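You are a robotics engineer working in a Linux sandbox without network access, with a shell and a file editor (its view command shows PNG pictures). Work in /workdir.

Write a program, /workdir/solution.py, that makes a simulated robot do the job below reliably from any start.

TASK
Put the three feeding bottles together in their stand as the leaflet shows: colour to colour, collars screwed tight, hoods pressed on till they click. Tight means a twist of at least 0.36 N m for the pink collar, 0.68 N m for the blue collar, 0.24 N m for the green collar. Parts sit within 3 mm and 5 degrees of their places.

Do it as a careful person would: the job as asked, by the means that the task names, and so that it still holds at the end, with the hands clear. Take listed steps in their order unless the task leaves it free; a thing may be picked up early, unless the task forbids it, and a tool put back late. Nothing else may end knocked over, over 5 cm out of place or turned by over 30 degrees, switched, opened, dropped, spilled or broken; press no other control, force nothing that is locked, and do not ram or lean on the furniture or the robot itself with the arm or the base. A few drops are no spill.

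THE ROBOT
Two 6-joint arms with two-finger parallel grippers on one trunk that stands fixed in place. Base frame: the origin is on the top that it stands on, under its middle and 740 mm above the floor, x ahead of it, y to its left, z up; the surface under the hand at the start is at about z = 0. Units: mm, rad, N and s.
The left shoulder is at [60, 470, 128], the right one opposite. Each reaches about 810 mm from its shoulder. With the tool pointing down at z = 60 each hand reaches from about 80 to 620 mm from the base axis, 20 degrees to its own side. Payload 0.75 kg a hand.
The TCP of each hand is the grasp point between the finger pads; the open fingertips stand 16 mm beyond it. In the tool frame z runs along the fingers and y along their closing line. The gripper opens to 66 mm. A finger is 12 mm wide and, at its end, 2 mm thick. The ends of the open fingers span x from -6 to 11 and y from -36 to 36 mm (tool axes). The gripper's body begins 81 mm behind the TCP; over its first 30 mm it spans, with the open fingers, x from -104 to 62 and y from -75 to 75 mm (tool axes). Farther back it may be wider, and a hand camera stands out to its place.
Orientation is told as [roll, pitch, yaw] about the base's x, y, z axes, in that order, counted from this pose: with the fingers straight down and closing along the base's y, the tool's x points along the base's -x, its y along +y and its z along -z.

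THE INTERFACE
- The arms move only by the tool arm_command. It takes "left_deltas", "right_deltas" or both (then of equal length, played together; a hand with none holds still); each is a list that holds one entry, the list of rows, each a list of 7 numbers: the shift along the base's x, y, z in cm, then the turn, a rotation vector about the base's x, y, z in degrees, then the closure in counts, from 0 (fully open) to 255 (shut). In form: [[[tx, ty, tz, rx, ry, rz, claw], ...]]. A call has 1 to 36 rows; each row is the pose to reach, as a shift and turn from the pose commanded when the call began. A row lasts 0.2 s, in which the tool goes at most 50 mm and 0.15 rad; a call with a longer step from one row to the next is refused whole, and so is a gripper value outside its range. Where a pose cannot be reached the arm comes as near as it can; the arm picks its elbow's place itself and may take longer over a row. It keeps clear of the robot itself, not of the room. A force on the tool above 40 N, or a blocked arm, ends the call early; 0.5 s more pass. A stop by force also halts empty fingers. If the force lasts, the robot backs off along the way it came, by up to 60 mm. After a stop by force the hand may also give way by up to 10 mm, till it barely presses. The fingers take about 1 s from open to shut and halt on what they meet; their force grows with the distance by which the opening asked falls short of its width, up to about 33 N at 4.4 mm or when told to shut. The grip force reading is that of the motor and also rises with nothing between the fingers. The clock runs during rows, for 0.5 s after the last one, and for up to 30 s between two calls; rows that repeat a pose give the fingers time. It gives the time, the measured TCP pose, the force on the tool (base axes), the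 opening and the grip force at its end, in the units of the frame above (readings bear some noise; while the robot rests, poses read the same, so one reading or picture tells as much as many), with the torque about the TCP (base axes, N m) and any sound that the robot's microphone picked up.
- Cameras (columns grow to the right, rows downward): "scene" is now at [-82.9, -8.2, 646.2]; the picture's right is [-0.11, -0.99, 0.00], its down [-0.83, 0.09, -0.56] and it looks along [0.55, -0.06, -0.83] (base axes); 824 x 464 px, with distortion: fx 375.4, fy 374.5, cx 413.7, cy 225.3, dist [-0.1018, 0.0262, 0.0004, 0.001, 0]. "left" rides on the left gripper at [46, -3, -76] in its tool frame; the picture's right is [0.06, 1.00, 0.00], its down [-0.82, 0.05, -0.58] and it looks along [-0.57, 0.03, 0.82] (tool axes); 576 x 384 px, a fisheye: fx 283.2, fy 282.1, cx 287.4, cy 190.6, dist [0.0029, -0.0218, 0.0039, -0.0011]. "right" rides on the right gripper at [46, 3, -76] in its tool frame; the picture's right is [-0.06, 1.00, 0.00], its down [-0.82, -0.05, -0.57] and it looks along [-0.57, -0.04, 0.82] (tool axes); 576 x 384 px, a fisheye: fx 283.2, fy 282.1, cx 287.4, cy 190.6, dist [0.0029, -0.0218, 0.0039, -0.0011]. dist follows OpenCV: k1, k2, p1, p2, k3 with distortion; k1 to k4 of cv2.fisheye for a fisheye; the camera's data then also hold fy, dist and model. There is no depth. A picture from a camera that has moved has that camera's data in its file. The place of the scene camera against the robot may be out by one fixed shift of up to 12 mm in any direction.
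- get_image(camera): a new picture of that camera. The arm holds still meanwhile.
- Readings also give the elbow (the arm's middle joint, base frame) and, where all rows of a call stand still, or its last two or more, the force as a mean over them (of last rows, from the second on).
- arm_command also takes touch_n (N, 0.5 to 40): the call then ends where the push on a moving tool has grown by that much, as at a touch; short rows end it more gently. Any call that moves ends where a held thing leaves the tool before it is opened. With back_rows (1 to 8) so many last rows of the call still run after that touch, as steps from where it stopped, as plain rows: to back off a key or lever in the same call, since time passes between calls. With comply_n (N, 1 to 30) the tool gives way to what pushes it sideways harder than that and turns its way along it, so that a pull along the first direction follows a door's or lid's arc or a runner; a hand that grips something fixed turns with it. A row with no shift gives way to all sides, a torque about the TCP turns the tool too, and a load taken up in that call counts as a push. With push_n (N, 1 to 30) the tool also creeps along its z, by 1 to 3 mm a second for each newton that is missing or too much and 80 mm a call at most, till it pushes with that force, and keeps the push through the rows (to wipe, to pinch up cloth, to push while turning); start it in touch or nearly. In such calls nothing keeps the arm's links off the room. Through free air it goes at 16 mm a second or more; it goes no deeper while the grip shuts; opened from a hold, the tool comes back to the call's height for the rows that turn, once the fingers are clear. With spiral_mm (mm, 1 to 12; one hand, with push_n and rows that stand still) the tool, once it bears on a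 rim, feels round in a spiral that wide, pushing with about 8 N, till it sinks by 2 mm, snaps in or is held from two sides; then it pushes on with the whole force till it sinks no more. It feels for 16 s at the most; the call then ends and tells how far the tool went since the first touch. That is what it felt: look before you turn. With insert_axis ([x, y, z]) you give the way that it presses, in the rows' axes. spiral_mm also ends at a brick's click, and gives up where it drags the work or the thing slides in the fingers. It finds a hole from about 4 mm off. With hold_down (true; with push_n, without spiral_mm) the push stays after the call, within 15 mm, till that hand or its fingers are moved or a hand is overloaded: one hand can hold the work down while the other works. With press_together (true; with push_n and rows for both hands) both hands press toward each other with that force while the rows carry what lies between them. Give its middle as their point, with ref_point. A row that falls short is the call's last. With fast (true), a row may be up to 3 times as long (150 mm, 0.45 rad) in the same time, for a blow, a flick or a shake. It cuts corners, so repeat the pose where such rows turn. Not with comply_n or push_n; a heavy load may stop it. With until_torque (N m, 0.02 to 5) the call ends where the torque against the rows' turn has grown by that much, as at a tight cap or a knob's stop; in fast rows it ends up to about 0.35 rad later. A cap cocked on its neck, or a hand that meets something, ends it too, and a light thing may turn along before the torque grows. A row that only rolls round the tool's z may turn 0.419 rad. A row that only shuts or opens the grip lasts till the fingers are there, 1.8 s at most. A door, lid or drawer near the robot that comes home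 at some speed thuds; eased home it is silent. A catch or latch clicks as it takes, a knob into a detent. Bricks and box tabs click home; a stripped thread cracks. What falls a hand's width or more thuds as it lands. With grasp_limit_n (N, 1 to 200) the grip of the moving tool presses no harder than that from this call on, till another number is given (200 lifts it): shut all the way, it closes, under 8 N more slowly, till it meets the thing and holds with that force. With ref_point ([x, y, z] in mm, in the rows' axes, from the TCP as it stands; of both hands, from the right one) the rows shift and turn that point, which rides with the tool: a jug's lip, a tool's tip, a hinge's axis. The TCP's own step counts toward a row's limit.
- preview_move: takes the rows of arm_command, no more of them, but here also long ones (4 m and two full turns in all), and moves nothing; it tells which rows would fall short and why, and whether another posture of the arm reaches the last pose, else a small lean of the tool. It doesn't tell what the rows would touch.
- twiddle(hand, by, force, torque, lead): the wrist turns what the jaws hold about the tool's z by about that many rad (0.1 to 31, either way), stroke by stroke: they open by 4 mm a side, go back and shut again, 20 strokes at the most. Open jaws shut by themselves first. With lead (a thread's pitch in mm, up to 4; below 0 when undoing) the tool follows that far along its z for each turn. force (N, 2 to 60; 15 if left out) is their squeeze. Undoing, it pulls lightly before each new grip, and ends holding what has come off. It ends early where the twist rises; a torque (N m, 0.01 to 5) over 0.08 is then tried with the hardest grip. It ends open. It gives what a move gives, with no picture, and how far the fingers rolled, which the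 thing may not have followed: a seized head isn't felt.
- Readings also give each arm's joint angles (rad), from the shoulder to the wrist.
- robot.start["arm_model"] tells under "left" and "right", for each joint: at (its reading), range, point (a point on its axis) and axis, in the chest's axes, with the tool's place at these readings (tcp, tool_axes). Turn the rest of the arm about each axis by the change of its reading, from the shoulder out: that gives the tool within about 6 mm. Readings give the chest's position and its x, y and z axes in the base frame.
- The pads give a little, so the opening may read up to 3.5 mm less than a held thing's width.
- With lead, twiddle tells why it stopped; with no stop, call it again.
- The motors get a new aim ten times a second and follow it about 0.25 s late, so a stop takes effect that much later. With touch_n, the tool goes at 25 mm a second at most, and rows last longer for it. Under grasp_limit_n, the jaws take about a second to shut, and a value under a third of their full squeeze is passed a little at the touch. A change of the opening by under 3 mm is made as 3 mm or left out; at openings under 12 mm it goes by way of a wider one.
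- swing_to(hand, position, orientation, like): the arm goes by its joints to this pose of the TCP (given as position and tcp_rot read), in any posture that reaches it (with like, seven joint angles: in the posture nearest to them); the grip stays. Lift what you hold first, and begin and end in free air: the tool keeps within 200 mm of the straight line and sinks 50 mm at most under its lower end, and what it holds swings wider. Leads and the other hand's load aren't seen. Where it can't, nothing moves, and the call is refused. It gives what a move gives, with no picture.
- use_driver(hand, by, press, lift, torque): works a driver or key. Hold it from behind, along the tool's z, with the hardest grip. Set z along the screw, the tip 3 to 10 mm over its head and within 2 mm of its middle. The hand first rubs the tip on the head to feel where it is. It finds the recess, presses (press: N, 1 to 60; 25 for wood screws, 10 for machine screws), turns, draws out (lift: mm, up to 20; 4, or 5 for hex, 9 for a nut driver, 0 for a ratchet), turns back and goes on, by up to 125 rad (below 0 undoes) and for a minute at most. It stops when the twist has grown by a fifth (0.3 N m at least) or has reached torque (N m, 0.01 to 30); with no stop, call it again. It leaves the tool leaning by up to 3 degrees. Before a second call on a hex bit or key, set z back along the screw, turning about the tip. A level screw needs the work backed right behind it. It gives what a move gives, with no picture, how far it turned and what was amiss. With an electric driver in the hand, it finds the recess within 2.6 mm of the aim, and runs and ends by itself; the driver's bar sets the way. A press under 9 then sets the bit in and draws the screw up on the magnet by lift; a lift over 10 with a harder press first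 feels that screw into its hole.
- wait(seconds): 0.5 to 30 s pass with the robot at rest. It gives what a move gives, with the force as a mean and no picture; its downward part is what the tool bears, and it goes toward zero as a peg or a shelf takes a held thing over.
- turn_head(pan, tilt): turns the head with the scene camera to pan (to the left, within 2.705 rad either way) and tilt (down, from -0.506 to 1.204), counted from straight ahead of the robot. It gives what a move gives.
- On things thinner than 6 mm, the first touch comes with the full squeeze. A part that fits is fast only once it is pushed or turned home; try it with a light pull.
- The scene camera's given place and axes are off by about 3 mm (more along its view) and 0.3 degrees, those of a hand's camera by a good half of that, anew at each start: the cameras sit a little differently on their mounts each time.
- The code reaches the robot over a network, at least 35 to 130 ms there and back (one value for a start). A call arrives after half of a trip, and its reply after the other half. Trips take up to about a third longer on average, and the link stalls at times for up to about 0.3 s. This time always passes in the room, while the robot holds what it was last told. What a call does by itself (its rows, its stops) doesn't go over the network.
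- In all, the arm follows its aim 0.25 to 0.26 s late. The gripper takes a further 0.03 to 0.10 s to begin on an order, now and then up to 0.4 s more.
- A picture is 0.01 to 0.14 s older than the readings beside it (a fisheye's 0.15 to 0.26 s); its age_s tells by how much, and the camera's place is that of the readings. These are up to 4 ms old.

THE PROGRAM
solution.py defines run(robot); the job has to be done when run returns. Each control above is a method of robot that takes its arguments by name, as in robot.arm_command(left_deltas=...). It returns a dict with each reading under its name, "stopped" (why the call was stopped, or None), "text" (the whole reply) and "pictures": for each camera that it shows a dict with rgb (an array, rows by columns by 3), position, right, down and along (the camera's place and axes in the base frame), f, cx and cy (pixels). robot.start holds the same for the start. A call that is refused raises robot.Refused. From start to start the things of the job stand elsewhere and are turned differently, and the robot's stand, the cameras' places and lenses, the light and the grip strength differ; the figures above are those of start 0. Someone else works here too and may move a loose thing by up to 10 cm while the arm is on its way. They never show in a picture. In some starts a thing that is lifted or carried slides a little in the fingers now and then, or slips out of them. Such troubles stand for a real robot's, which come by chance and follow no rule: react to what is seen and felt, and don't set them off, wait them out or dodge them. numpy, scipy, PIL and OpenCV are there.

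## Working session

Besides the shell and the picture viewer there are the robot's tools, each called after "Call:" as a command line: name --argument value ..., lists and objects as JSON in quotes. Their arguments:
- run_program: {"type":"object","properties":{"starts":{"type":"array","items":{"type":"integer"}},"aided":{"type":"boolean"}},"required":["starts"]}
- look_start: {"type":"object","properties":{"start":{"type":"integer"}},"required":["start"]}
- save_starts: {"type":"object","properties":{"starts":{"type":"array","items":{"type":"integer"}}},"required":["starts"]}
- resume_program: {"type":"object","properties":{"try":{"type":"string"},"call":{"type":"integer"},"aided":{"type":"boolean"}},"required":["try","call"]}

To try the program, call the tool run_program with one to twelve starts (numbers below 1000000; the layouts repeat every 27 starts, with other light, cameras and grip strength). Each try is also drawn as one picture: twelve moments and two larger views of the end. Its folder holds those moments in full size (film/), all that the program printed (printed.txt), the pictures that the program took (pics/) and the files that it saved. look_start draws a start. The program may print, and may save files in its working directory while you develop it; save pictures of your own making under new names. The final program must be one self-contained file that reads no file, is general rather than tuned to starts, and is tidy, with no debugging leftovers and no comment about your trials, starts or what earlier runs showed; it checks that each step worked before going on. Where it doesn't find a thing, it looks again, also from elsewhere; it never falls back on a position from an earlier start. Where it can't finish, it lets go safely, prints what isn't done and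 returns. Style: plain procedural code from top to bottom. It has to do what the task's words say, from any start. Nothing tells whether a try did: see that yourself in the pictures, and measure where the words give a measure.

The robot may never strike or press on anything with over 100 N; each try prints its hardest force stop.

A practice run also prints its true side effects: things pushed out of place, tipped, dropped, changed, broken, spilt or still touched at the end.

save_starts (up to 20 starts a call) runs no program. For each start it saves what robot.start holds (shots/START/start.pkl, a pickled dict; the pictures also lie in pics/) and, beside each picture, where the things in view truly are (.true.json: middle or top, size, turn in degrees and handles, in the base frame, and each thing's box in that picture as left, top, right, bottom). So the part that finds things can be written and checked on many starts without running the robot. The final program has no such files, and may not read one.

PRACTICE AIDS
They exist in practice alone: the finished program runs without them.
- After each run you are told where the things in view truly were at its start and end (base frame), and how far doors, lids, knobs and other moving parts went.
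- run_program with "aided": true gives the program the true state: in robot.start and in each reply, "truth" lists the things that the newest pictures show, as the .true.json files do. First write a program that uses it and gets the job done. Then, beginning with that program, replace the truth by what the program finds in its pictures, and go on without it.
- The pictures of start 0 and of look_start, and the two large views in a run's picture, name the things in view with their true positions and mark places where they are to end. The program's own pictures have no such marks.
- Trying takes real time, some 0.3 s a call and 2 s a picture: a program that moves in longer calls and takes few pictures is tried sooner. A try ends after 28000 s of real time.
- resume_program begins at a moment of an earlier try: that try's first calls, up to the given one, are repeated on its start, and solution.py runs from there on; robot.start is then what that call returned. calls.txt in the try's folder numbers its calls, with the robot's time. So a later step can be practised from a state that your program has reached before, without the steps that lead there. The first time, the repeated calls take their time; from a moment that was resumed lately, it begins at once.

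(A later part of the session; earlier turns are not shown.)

View /workdir/runs/028_start552/film/02_456s.png

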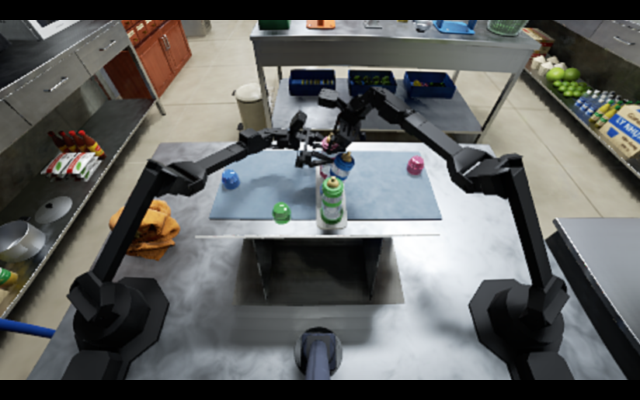

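View /workdir/runs/028_start552/film/03_614s.png

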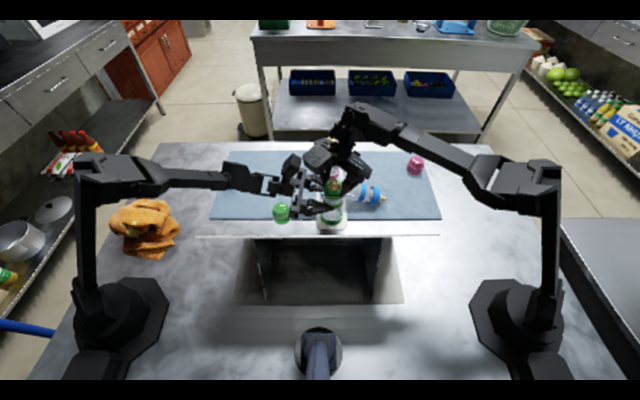

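```bash
cd /workdir; ls runs/028_start552/pics | grep png | sed -n 60,140p | tr '\n' ' '; cat src/p6_skills.py
```

```text
118_scene.png 119_left.png 123_right.png 126_right.png 127_scene.png 128_left.png 132_right.png 133_scene.png 134_left.png 137_right.png 138_scene.png 139_left.png 142_right.png 143_scene.png 144_left.png 148_right.png 151_right.png 152_scene.png 153_left.png 156_right.png 157_scene.png 158_left.png 161_right.png 162_scene.png 163_left.png 165_right.png 166_scene.png 167_left.png 173_right.png 176_right.png 177_scene.png 178_left.png 182_right.png 183_scene.png 184_left.png 187_right.png 188_scene.png 189_left.png 192_left.png 193_scene.png 194_right.png 198_left.png 200_left.png 201_scene.png 202_right.png 206_left.png 207_scene.png 208_right.png 211_left.png 212_scene.png 213_right.png 216_left.png 217_scene.png 218_right.png 222_left.png 224_left.png 225_scene.png 226_right.png 230_left.png 231_scene.png 232_right.png 235_left.png 236_scene.png 237_right.png 239_left.png 240_scene.png 241_right.png 246_left.png 248_left.png 249_scene.png 250_right.png 256_left.png 257_scene.png 258_right.png 261_left.png 262_scene.png 263_right.png 266_right.png 267_scene.png 268_left.png 273_right.png 

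# ---------------------------------------------------------------- keeping track

SURVEY = [(290, 470, 235, 0, -5), (400, 430, 225, 45, 0), (480, 340, 215, -5, 10), (400, 330, 200, 20, 28),
          (320, 290, 235, -35, -5), (520, 290, 215, -110, 8), (470, 215, 235, -140, -6), (420, 190, 215, -55, 0),
          (370, 220, 200, -80, 30)]     # x, y, z, heading and tilt for the left hand; mirrored for the right
PARKED = (310, 440, 235, -65, 3)
WIDTH = {"ring": 4.5, "bottle": 52, "teat": 23, "collar": 54.3, "hood": 53}     # as read when gripped
SQUEEZE = {"ring": 200, "bottle": 200, "teat": 12, "collar": 200, "hood": 22}
CATCH = {"bottle": 22, "teat": 6, "collar": 10.5, "hood": 6}        # how far over its seat a part can hang up
SEATED = {"bottle": 9, "teat": 3.2, "collar": 6.5, "hood": 3.6}     # how high its rim may seem when it is in
HOOK_LEAN = np.radians(15)      # how far a hood leans as its rim is hooked on the collar
HOOK_PULL = 7.5                 # how far it is then told to go beyond the middle
SWERVE = {"bottle": 0.6, "teat": 1.3, "collar": 0.5, "hood": 0}     # how far out the soft arm strays as it lowers

# A held part can slide along the pads and swing between them; the soft teat can lean any way.
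HELD_SPREAD = {kind: [2.2, 1.2, 2.2, 4, 5, 4] if kind == "teat" else [2.2, 0.7, 2.2, 0.7, 2.5, 0.7] for kind in PARTS}

# How a part can lie askew on its seat: its lean (degrees), and how far it is then off to that side and up.
ASKEW = {"bottle": [(12, 0, 13)], "teat": [(12, 2, 3.5), (35, 5, 0), (60, 9, -3), (85, 12, -5)],
         "collar": [(12, 0, 6.3)], "hood": [(12, 0, 3.6)]}


def mirrored(hand, pose):
    x, y, z, heading, tilt = pose
    side = 1 if hand == "left" else -1
    return np.array([x, side * y, z], float), tool_axes(side * heading, tilt)


def survey(robot):
    """Looks at the table from many sides, to find all things and the errors of arms and cameras."""
    READING.update(robot.start)
    for hand in HANDS:
        (tcp, axes), (place, view_axes) = read_pose(hand), told_pose(robot.start["pictures"][hand])
        MOUNT[hand] = (place - tcp) @ axes, axes.T @ view_axes
    wake(robot)
    READING.update(robot.turn_head(pan=0.0, tilt=0.9))
    views = []
    for step, poses in enumerate(zip((0, 4, 8, 7, 6, 5, 3, 2, 1), range(9))):
        goals = {hand: inverse(ARM[hand], *mirrored(hand, SURVEY[i])) for hand, i in zip(HANDS, poses)}
        drive(robot, {hand: with_lead(hand, paced(hand, [joints_now(hand), goals[hand]])) for hand in HANDS}, rest=2)
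        views += [take_view(robot, camera) for camera in ("scene",) * (step < 2) + HANDS]
    calibrate(views)


def forget(*things):
    THINGS[:] = without(THINGS, things)


def as_held(thing, tcp, axes):
    return thing, (thing["foot"] - tcp) @ axes, thing["axis"] @ axes


def hold(hand, things):
    """Notes how things sit in a hand."""
    HELD[hand] = [as_held(thing, *pose_now(hand)) for thing in things]


def track_held(hand):
    tcp, axes = pose_now(hand)
    for thing, foot, axis in HELD[hand]:
        thing.update(foot=tcp + axes @ foot, axis=axes @ axis)
        if thing["kind"] == "teat":
            thing["squash"] = LEVEL - np.clip(1 - opening_now(hand) / 29, 0, 0.3) * np.outer(axes[:, 1], axes[:, 1])


def best_fit(things, views, spread, axes, guesses):
    """Fits a body from the first guess (a shift and a turn) on, till one fits well; gives the support."""
    start, best = [dict(t) for t in things], (-1, None)
    pivot = np.mean([t["foot"] + t["axis"] * GRIP_HEIGHT[t["kind"]] for t in things], 0)
    for shift, swing in guesses:
        for thing, was in zip(things, start):
            thing.update(was)
        move_things(things, np.array(shift, float), turn(np.radians(swing)), pivot)
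        trial = [dict(view) for view in views]
        adjust([(things, spread, axes)], trial, (5, 3, 2))
        score = support(things, trial)[0]
        if score > best[0] + 0.08:
            best = score, [dict(t) for t in things]
        if score > 0.62:
            break
    for thing, fitted in zip(things, best[1] if best[0] > 0.3 else start):
        thing.update(fitted)
    return best[0]


STAY = [((0, 0, 0), (0, 0, 0))]


def follow_stand(views, scene):
    """Fits the stand, with what is in it, to new pictures, and seeks it if it has been moved."""
    group = without([t for t in THINGS if t["kind"] == "ring" or t["ring"]], carried())
    if len(group) < 3 or support(group, views)[1] < 0.5:
        return
    spread = [2, 2, 0.2, 0.05, 0.05, 1]
    if best_fit(group, views, spread, LEVEL, STAY) > 0.45:
        return
    guesses, pivot = [], np.mean([t["foot"] for t in group], 0)
    for yaw in range(-40, 41, 5):
        moved = [dict(t) for t in group]
        move_things(moved, np.zeros(3), about(2, np.radians(yaw)), pivot)
        before, THINGS[:] = list(THINGS), without(THINGS, group) + moved
        merit = slide_to_colours(scene, moved, 120)
        THINGS[:] = before
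        guesses.append((merit, (np.mean([t["foot"] for t in moved], 0) - pivot, (0, 0, yaw))))
    guesses = STAY + [guess for _, guess in sorted(guesses, key=lambda g: -g[0])[:3]]
    if best_fit(group, views, [6, 6, 0.2, 0.05, 0.05, 4], LEVEL, guesses) < 0.3:
        if len(group) == 3:
            forget(*group)
        raise Setback("the stand isn't where it was")


def fit_on_seat(part, views):
    """Fits a part that may sit in its seat, hang above it or be perched on it askew; gives the support."""
    guesses = STAY + [(CATCH[part["kind"]] * UP, (0, 0, 0))]
    for lean, aside, up in ASKEW[part["kind"]]:
        for angle in np.linspace(0, 2 * np.pi, 6 + lean // 14, endpoint=False):
            side = about(2, angle)[:, 0]
            guesses.append((aside * side + up * UP, lean * np.cross(UP, side)))
    return best_fit([part], views, [2, 2, 2, 3, 3, 0.1], LEVEL, guesses)


def seek(views):
    """Looks for missing things, standing or fallen, on the table and on top of the stacks."""
    for ring in rings():
        for kind in PARTS[len(stack_of(ring["colour"])):][:1]:
            part = dict(seat_of(kind, ring), ring=None, unsure=True)
            if (kind, part["colour"]) in missing() and not any(is_over(t, ring) for t in loose_parts()):
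                if fit_on_seat(part, views) > 0.55 and support([part], views)[1] > 0.2:
                    THINGS.append(part)
    search(views, fallen=True)


def find_again(part, views):
    """Seeks a loose part afresh; gives it as it is found, and takes the finding out of THINGS again."""
    others = without(THINGS, [part])
    forget(part)
    seek(views)
    found = [t for t in without(THINGS, others) if name_of(t) == name_of(part)]
    nearest = sorted(found, key=lambda t: np.linalg.norm(middle_of(t) - middle_of(part)))[:1]
    forget(*nearest)
    THINGS.append(part)
    return nearest[0] if nearest else None


def look(robot, hand):
    """Takes pictures with a hand, the head and the other hand, and follows up whatever has been moved."""
    track_held(hand)
    views = [take_view(robot, camera) for camera in (hand, "scene", OTHER[hand])]
    views[1]["play"] = views[2]["play"] = 2.5
    follow_stand(views, views[1])
    for part in loose_parts():
        score, seen = support([part], views[1:2])
        if seen > 0.25 and score > 0.55:
            part["shown"] = True
        elif seen > 0.3 and score < 0.22 and part.get("shown") and support([part], views)[0] < 0.4:
            found = find_again(part, views)
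            if found and np.linalg.norm(middle_of(found) - middle_of(part)) > 8:
                part.update(found)
    return views


def refit(part, views):
    """Measures a loose part from close by."""
    spread = np.clip(rest_body(part)[1], [0, 0, 1.5, 0, 0, 0], [4, 4, 1.5, 3, 3, 3])
    score = best_fit([part], views, spread, LEVEL, STAY)
    if min(score, support([part], views[:1])[0]) < 0.42 or part.get("unsure"):
        found = find_again(part, views)
        if found:
            part.update(found, unsure=np.linalg.norm(middle_of(found) - views[0]["place"]) > 230)
        elif not (part.get("unsure") and score > 0.6):
            forget(part)
            raise Setback(f"the {name_of(part)} isn't where it was")


def check_hold(hand, view):
    """Measures how the carried part sits in the fingers, where it may have slid; whether the picture shows it."""
    (part, _, axis), axes = HELD[hand][0], pose_now(hand)[1]
    if opening_now(hand) < 0.4 * WIDTH[part["kind"]]:
        raise Setback(f"the {name_of(part)} has slipped out")
    if part["kind"] == "bottle" and np.degrees(np.arctan2(-axis[0], -axis[2])) < BAND_IN_VIEW - 8:
        return False
    slips = [(6, 0), (0, 12), (0, -12), (12, 0), (6, 14), (6, -14), (0, 26), (0, -26), (20, 0)]
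    if part["kind"] == "bottle":
        slips += [(34, 0), (27, 0)]     # down to its neck
    guesses = STAY + [(-drop * UP, swing * axes[:, 1]) for drop, swing in slips]
    score = best_fit([part], [view], HELD_SPREAD[part["kind"]], axes, guesses)
    hold(hand, [part])
    return score > 0.3


def check_stack(colour, views):
    """Makes sure that what was last put over a ring is still there."""
    for top in stack_of(colour)[-1:]:
        score, seen = support([top], views)
        if seen > 0.6 and score < 0.2 and fit_on_seat(dict(top), views) < 0.4:
            forget(top)
            raise Setback(f"the {name_of(top)} has gone from its seat")


def seat_seen(part, colour, views, spread, axes):
    """Fits a part together with what it goes onto; gives its seat as these pictures show it."""
    base = without(stack_of(colour), [part]) or [ring_of(colour)]
    kept = [dict(thing) for thing in base]
    adjust([([part], spread, axes), (base, [3, 3, 2, 0.7, 0.7, 0.01], LEVEL)], [dict(v) for v in views], (6, 4, 3, 2))
    seat = dict(seat_of(part["kind"], ring_of(colour)), foot=base[0]["foot"] + base[0]["axis"] * SEAT[part["kind"]])
    for thing, was in zip(base, kept):
        thing.update(was)
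    return seat


def sits_in(part, seat, slack):
    """Whether a part is in its seat, going by the highest point of its rim."""
    off = part["foot"] - seat["foot"]
    rim = off[2] + RADIUS[part["kind"]] * np.radians(lean_of(part["axis"]))
    return off[2] > -7 and rim < SEATED[part["kind"]] + slack and np.linalg.norm(off[:2]) < 5 + slack


def check_seated(part, colour, views):
    """Finds from pictures whether a part that is not held sits in its seat, and notes it if so."""
    seated = sits_in(part, seat_seen(part, colour, views, [2, 2, 2, 3, 3, 0.1], LEVEL), 0.8)
    part.update(seat_of(part["kind"], ring_of(colour)) if seated else {"ring": None})
    return seated


def confirm_seated(part, views):
    """Makes sure that a part which has been let go is still in its seat."""
    if part.get("clicked"):
        return
    if fit_on_seat(part, views) < 0.3:
        forget(part)
        raise Setback(f"the {name_of(part)} isn't on its seat")
    if not check_seated(part, part["ring"], views):
        raise Setback(f"the {name_of(part)} doesn't sit right")


# ---------------------------------------------------------------- moving about

def travel(robot, hand, tcp, axes, first_try=True):
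    """Moves a hand to a pose by a free way, for which the other hand may have to give way."""
    goal, other = inverse(ARM[hand], tcp, axes), OTHER[hand]
    apart = ball_gaps(*arm_balls(hand, goal, 66), *arm_balls(other, joints_now(other), 60))
    corners = route(hand, goal) if apart > 3 else None
    if corners is None and first_try and not CLAW[other]:
        travel(robot, other, *mirrored(other, PARKED), False)
        return travel(robot, hand, tcp, axes, False)
    if corners is None:
        raise Setback(f"no free way for the {hand} arm")
    TRIM[hand], CLAW[hand] = np.zeros(6), CLAW[hand] if HELD[hand] else 0
    if hand in ADRIFT:
        command_anew(robot, hand, joints_now(hand))
    unless_stopped(drive(robot, {hand: with_lead(hand, paced(hand, corners))}, rest=2))
    place, turned = pose_now(hand)
    if hand in ADRIFT or np.linalg.norm(place - tcp) > 8 or np.linalg.norm(turn_vector(turned @ axes.T)) > 0.045:
        command_anew(robot, hand, goal)
    if np.linalg.norm(pose_now(hand)[0] - tcp) > 25:
        raise Setback(f"the {hand} arm is held up")


def park(robot, hand):
    tcp, axes = mirrored(hand, PARKED)
    if np.linalg.norm(pose_now(hand)[0] - tcp) > 20:
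        travel(robot, hand, tcp, axes)


def stand_by(robot, hand, goal, poses):
    """Keeps a hand clear of some poses of the other; it watches what is put on top of a bottle."""
    joints = watching_joints(hand, goal, poses) if goal["ring"] and goal["kind"] != "bottle" else None
    if joints is None:
        park(robot, hand)
    elif np.abs(joints - joints_now(hand)).max() > 0.03:
        travel(robot, hand, *forward(ARM[hand], joints)[:2])


def come_near(robot, hand, tcp, axes):
    """Brings a hand to where its approach to a pose begins, and looks from there."""
    travel(robot, hand, tcp - APPROACH * axes[:, 2], axes)
    return look(robot, hand)


def reach_in(robot, hand, tcp, axes, opening):
    CLAW[hand] = claw_for(opening)
    unless_stopped(glide(robot, hand, tcp, axes, rest=0))
    if np.linalg.norm(settle(robot, hand, GRIP_POINT, tcp + axes @ GRIP_POINT, 1.6, 2)) > 7:
        raise Setback(f"something is in the {hand} hand's way")


def close_on(robot, hand, kind, squeeze):
    set_grip(robot, hand, 255, squeeze)
    if abs(opening_now(hand) - WIDTH[kind]) > (4 if kind == "teat" else 3):
        set_grip(robot, hand, 255, squeeze)
    if abs(opening_now(hand) - WIDTH[kind]) > (7 if kind == "teat" else 3.5):
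        raise Setback(f"the {hand} hand didn't get hold of the {kind}")


def let_go(robot, hand, opening=66):
    """Opens a hand and draws it back along its fingers."""
    track_held(hand)
    for thing, _, _ in HELD[hand]:
        thing.pop("squash", None)
    HELD[hand] = []
< truncated lines 303-366 >
..., hand, goal["foot"] + height * UP - axes @ foot, axes, step=12, rest=0))
    return axes


def lower(robot, hand, goal, height):
    """Lowers the carried part straight down to a height over its goal; gives the height that it comes to."""
    track_held(hand)
    part, (tcp, axes) = HELD[hand][0][0], pose_now(hand)
    drop = part["foot"][2] - goal["foot"][2] - height
    change = inverse(ARM[hand], tcp - drop * UP, axes) - inverse(ARM[hand], tcp, axes)
    unless_stopped(nudge(robot, hand, change, int(abs(drop) / 4) + 1))
    track_held(hand)
    return part["foot"][2] - goal["foot"][2]


def wiggle(robot, hand, seat, axes, radius):
    """Circles with a part that hangs on a rim, pressing lightly; gives the height that it comes to."""
    part, foot, _ = HELD[hand][0]
    angles = np.arange(1, 12) * np.pi / 4
    circle = np.column_stack([np.cos(angles), np.sin(angles), 0 * angles]) * np.r_[0.6, [1] * 8, 0.6, 0][:, None]
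    centre = np.append(seat["foot"][:2], max(part["foot"][2] - 3, seat["foot"][2]))
    path = inverse(ARM[hand], centre + radius * circle - axes @ foot, axes)
    unless_stopped(drive(robot, {hand: with_lead(hand, path, -2.5 * UP)}))
    track_held(hand)
    return part["foot"][2] - seat["foot"][2]


def insert(robot, hand, seat):
    """One try at sliding the carried part straight down into its seat."""
    catch = CATCH[seat["kind"]]
    axes = line_up(robot, hand, seat, catch + 5)
    inward = SWERVE[seat["kind"]] * unit((ARM[hand]["shoulder"] - seat["foot"]) * [1, 1, 0])
    if settle(robot, hand, HELD[hand][0][1], seat["foot"] + inward + (catch + 5) * UP, 0.8, 3)[2] < -6:
        raise Setback(f"something lies on the {seat['kind']}'s seat")
    if catch > 8:
        height = lower(robot, hand, seat, catch - 8)
        for radius in (2, 3.5):
            if height > catch - 3.2:
                height = wiggle(robot, hand, seat, axes, radius)
        if height > catch - 3.2 or height < 1.5:
            return
    lower(robot, hand, seat, -2)


def hook_on(robot, hand, seat, attempt):
    """One try at putting the carried hood, which fits too closely to go on straight, over its collar.

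    The hood's rim is lowered aslant beside the collar and drawn against it, which centres it; then it is righted.
    """
    (_, foot, axis), axes = HELD[hand][0], pose_now(hand)[1]
    straight = turn(np.cross(axes @ axis, UP)) @ axes
    ahead = unit((seat["foot"] - ARM[hand]["shoulder"]) * [1, 1, 0])
    hooked = seat["foot"] + (0.45 * CATCH["hood"] + 25 * np.sin(HOOK_LEAN)) * UP
    rolls = HOOK_LEAN * (ahead + np.linspace(-1.5, 1.5, 13)[:, None] * UP)
    swings = np.array([[turn(way * roll) for roll in rolls] for way in (1, -1)])
    joints = inverse(ARM[hand], hooked - swings @ straight @ foot, swings @ straight)
    effort = np.abs(joints - inverse(ARM[hand], seat["foot"] - straight @ foot, straight)) @ [1, 6, 0.3, 0, 0, 0]
    swings = swings[[0, 1], effort.argmin(1)]
    merit = rate_grips(hand, hooked - swings @ straight @ foot, swings @ straight, WIDTH["hood"], 0,
                       without(THINGS, carried()), stack_of(seat["ring"]), -2)
    if not merit.any():
        return insert(robot, hand, seat)
    swing = swings[merit.argmin() if merit.all() and attempt % 2 else merit.argmax()]
    side, aslant = unit(swing[:, 2] * [1, 1, 0]), swing @ straight
    beside = hooked + 4.5 * side
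    unless_stopped(glide(robot, hand, beside + 8 * UP - aslant @ foot, aslant, step=12, rest=0))
    if settle(robot, hand, foot, beside + 8 * UP, 1.2, 2)[2] < -6:
        raise Setback("something lies on the hood's seat")
    settle(robot, hand, foot, beside, 2, 3, 1.2)
    ease(robot, hand, foot, point_now(hand, foot) - (4.5 + HOOK_PULL) * side, pose_now(hand)[1])
    ease(robot, hand, foot, seat["foot"] - (HOOK_PULL - 1) * side + UP, straight)
    ease(robot, hand, foot, seat["foot"] - 2 * UP, straight)


def put_in(robot, hand, seat):
    """Puts the carried part into its seat, and lets go once the pictures show that it is in."""
    part, colour = HELD[hand][0][0], seat["ring"]
    seat = hover_over(robot, hand, seat)
    SOUNDS.clear()
    for attempt in range(7):
        if part["kind"] == "hood":
            hook_on(robot, hand, seat, attempt)
        else:
            insert(robot, hand, seat)
        seat = sight(robot, hand, seat)
        part["clicked"] = part["kind"] == "hood" and heard_click()
        if part["clicked"] or sits_in(part, seat, (0.12 if part["kind"] == "teat" else 0.35) * attempt):
            break
        if attempt % 3 == 2 or not is_lined_up(part, seat):
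            lift(robot, hand, LIFT[part["kind"]] - 10)
            seat = hover_over(robot, hand, seat)
    else:
        raise Setback(f"the {name_of(part)} doesn't go into its seat")
    let_go(robot, hand, OPENING[part["kind"]])
    part.update(seat_of(part["kind"], ring_of(colour)), shown=False, awkward=False)
    confirm_seated(part, look(robot, hand))


def put_down(robot, hand, place):
    """Sets the carried part down on the table."""
    part = HELD[hand][0][0]
    hover_over(robot, hand, place)
    if not is_vacant(place):
        raise Setback("something lies where the part was to go")
    line_up(robot, hand, place, 3)
    lower(robot, hand, place, -2)
    let_go(robot, hand, OPENING[part["kind"]])
    part.update(settled(place), shown=False, awkward=False)
    refit(part, look(robot, hand))


def transfer(robot, part, goal):
    """Brings a loose part to a place on the table or into its seat."""
    _, hand, axes = best_link(part, goal, THINGS)
    tcp, axis = grip_tcp(part, axes), part["axis"]
    placing = placing_pose(hand, goal, *as_held(part, tcp, axes))
    stand_by(robot, OTHER[hand], goal, [(tcp, axes), placing])
    MISFIRES.append((hand, tcp, axes))
    views = come_near(robot, hand, tcp, axes)
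    MISFIRES.pop()
    refit(part, views)
    if goal["ring"] and is_over(part, goal) and check_seated(part, goal["ring"], views):
        return
    axes = turn(np.cross(axis, part["axis"])) @ axes
    moved = np.linalg.norm(grip_tcp(part, axes) - tcp) > 8 or axis @ part["axis"] < 0.95
    if moved or not rate_at(hand, part, grip_tcp(part, axes)[None], axes[None], THINGS, -1).any():
        raise Setback(f"the {name_of(part)} needs another grip")
    MISFIRES.append((hand, grip_tcp(part, axes), axes))
    pick_up(robot, hand, part, axes)
    part["placing"] = (hand, *placing)
    (put_in if goal["ring"] else put_down)(robot, hand, goal)
    MISFIRES.pop()


def set_stand_down(robot, hand, tcp, axes):
    stand = rings()
    unless_stopped(glide(robot, hand, tcp - 2 * UP, axes, step=12))
    let_go(robot, hand, OPENING["ring"])
    for ring in stand:
        ring.update(foot=np.append(ring["foot"][:2], PLATE_TOP), axis=UP, carried=True)
    views = look(robot, hand)
    adjust([rest_body(ring) for ring in stand], views, (3, 2))


def carry_stand(robot, goal):
    """Takes the empty stand by the wall of its middle ring and sets it down elsewhere."""
    merit, hand, start, end = stand_link(goal)
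    if not merit:
        raise Setback("no grip on the stand")
    stand = rings()
    before = stand[1]["foot"]
    park(robot, OTHER[hand])
    come_near(robot, hand, *start)
    shift = stand[1]["foot"] - before
    if np.linalg.norm(shift) > 6:
        raise Setback("the stand has been moved")
    reach_in(robot, hand, start[0] + shift, start[1], OPENING["ring"])
    close_on(robot, hand, "ring", SQUEEZE["ring"])
    hold(hand, stand)
    stand[0]["from"] = start
    unless_stopped(glide(robot, hand, start[0] + LIFT["ring"] * UP, start[1], rest=0))
    travel(robot, hand, end[0] + LIFT["ring"] * UP, end[1])
    look(robot, hand)
    if any(off_stand(hull_points(part), goal).min() < 52 for part in loose_parts()):
        raise Setback("something lies where the stand was to go")
    set_stand_down(robot, hand, *end)


# ---------------------------------------------------------------- screwing and pressing

TIGHT = {"pink": 0.36, "blue": 0.68, "green": 0.24}     # N m
FINGER_END = np.array([6.0, 0.0, 16.0])     # in tool axes
SCREW_PUSH = 20     # N; without it the thread jams before the collar is down


def heading_now(hand, near):
    across = pose_now(hand)[1][:, 1]
    return near + (np.degrees(np.arctan2(-across[0], across[1])) - near + 180) % 360 - 180


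def twist_on(hand, ring):
    """The torque about a bottle's axis with which a hand is pushed anticlockwise."""
    lever = (pose_now(hand)[0] - ring["foot"]) / 1000
    return READING[hand + "_ft_torque"][2] + np.cross(lever, READING[hand + "_force"])[2]


def around_collar(plan, collar, headings, pushes):
    """Commands that take the turning hand through some headings about a collar, pressing down on it."""
    axes = tool_axes(np.array(headings, float), plan["tilt"])
    joints = inverse(ARM[plan["turner"]], grip_tcp(collar, axes), axes)
    return {plan["turner"]: with_lead(plan["turner"], joints, -np.outer(pushes + np.zeros(len(joints)), UP))}


def screw_stroke(robot, plan, collar):
    """Turns the gripped collar clockwise through one stroke, or till it is tight; gives the heading reached."""
    hand, need = plan["turner"], TIGHT[collar["colour"]]
    heading, last = plan["first"], plan["first"] - plan["stroke"]
    unless_stopped(drive(robot, around_collar(plan, collar, [heading] * 2, np.array([0.5, 1]) * SCREW_PUSH), rest=0))
    while heading > last - 8 * bool(collar["wary"]) + 0.1:
        if collar["wary"]:
            heading -= 2.5
            if drive(robot, around_collar(plan, collar, [heading], SCREW_PUSH)):
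                return heading_now(hand, heading)
        else:
            pace = 7.5 if collar["turned"] + plan["stroke"] < 0.85 * THREAD_TURN else 4.5
            headings = np.linspace(heading, last, int((heading - last) / pace) + 2)[1:]
            reason = drive(robot, around_collar(plan, collar, headings, SCREW_PUSH), rest=0, until_torque=0.2)
            heading = heading_now(hand, last) if reason else last
            if reason == OUT_OF_REACH:
                break
            if reason:
                collar["wary"] = 6
                continue
        own = twist_on(hand, collar)
        twist = (own - twist_on(OTHER[hand], collar)) / 2
        if twist >= need + 0.15 and own >= need + 0.18:
            collar["tight"] = True
            break
        collar["wary"] = 4 if twist > 0.25 else max(collar["wary"] - 1, 0)
    return heading


def screw_collar(robot, ring, plan):
    """Holds a bottle with one hand and screws its collar tight with the other."""
    turner, holder = plan["turner"], OTHER[plan["turner"]]
    collar, before = stack_of(ring["colour"])[2], ring["foot"]
    hold_offset = plan["hold_height"] * UP - plan["hold_axes"] @ GRIP_POINT
    axes = tool_axes(plan["first"], plan["tilt"])
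    park(robot, turner)
    come_near(robot, holder, ring["foot"] + hold_offset, plan["hold_axes"])
    if np.linalg.norm(ring["foot"] - before) > 6:
        raise Setback("the stand has been moved")
    reach_in(robot, holder, ring["foot"] + hold_offset, plan["hold_axes"], 66)
    close_on(robot, holder, "bottle", 200)
    come_near(robot, turner, grip_tcp(collar, axes), axes)
    reach_in(robot, turner, grip_tcp(collar, axes), axes, 66)
    collar.setdefault("turned", 0)
    collar["wary"] = 0
    for _ in range(int(2 * THREAD_TURN / plan["stroke"]) + 2):
        close_on(robot, turner, "collar", 200)
        heading = screw_stroke(robot, plan, collar)
        collar["turned"] += plan["first"] - heading_now(turner, heading)
        sunk = THREAD_DEPTH * np.clip(collar["turned"] / THREAD_TURN, 0, 1)
        collar["foot"] = np.append(collar["foot"][:2], ring["foot"][2] + SEAT["collar"] - sunk)
        heading -= 2 * bool(collar["wary"])
        back = np.linspace(heading, plan["first"], int(abs(plan["first"] - heading) / 7.5) + 2)[1:]
        headings = [heading] * 5 + ([] if collar.get("tight") else list(back))
        pushes, claws = np.zeros(len(headings)), np.zeros(len(headings))
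        pushes[0], claws[:2] = SCREW_PUSH / 2, 255
        unless_stopped(drive(robot, around_collar(plan, collar, headings, pushes), rest=0, claws=claws))
        if collar.get("tight"):
            break
        if turner in ADRIFT:
            command_anew(robot, turner, inverse(ARM[turner], grip_tcp(collar, axes), axes))
    else:
        raise Setback(f"the {name_of(collar)} doesn't get tight")
    let_go(robot, turner)
    let_go(robot, holder)
    park(robot, turner)
    look(robot, holder)


def heard_click():
    return any(word in sound for sound in SOUNDS for word in ("snap", "click"))


def pressing_pose(top, colour):
    """Hand, TCP and tool axes for pressing on a point with shut fingers: steep, and in the arm's own plane."""
    tilts, offs = combinations(np.arange(0, 66, 5), [0, -10, 10, -20, 20])
    choices = []
    for hand in HANDS:
        axes = tool_axes(bearing(hand, top) + offs, tilts)
        tcp = top - axes @ FINGER_END
        merit = rate_grips(hand, tcp, axes, 0, 35, THINGS, stack_of(colour)) * np.exp(-(tilts + 2 * np.abs(offs)) / 80)
        merit *= 1.3 if np.linalg.norm(pose_now(hand)[0] - top) < 130 else 1
        choices.append((merit.max(), hand, tcp[merit.argmax()], axes[merit.argmax()]))
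    merit, *pose = max(choices, key=lambda c: c[0])
    if not merit:
        raise Setback(f"no room to press the {colour} hood")
    return pose


def press_hood(robot, hood):
    """Presses with shut fingers on a hood that has been laid on, harder and harder, till it clicks."""
    before = hood["foot"]
    hand, tcp, axes = pressing_pose(before + HEIGHT["hood"] * UP, hood["ring"])
    stand_by(robot, OTHER[hand], hood, [(tcp, axes)])
    travel(robot, hand, tcp + 35 * UP, axes)
    set_grip(robot, hand, 255)
    views = look(robot, hand)
    if np.linalg.norm(hood["foot"] - before) > 6:
        raise Setback("the stand has been moved")
    confirm_seated(hood, views)
    top = hood["foot"] + HEIGHT["hood"] * UP
    unless_stopped(glide(robot, hand, top + 7 * UP - axes @ FINGER_END, axes, rest=0))
    settle(robot, hand, FINGER_END, top + 7 * UP, 1.8, 2)
    hood["presses"] = hood.get("presses", 0) + 1
    SOUNDS.clear()
    aim = top
    for push in (4, 12, 18, 23, 28, 33, 36 + 6 * hood["presses"]):
        joints = inverse(ARM[hand], aim - axes @ FINGER_END, axes)[None]
        stopped = drive(robot, {hand: with_lead(hand, joints, -push * UP)})
        drift = (point_now(hand, FINGER_END) - top) * [1, 1, 0]
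        if stopped or heard_click() or np.linalg.norm(drift) > 11:
            break
        aim = aim - 0.8 * drift * (np.linalg.norm(drift) > 2.5)
    if not stopped:
        drive(robot, {hand: with_lead(hand, joints.repeat(2, 0), np.outer([-push / 2, -3], UP))}, rest=0)
    glide(robot, hand, top + 35 * UP - axes @ FINGER_END, axes)
    CLAW[hand], hood["clicked"] = 0, heard_click()
    confirm_seated(hood, look(robot, hand))
    if not hood["clicked"]:
        raise Setback(f"the {name_of(hood)} hasn't clicked")
```

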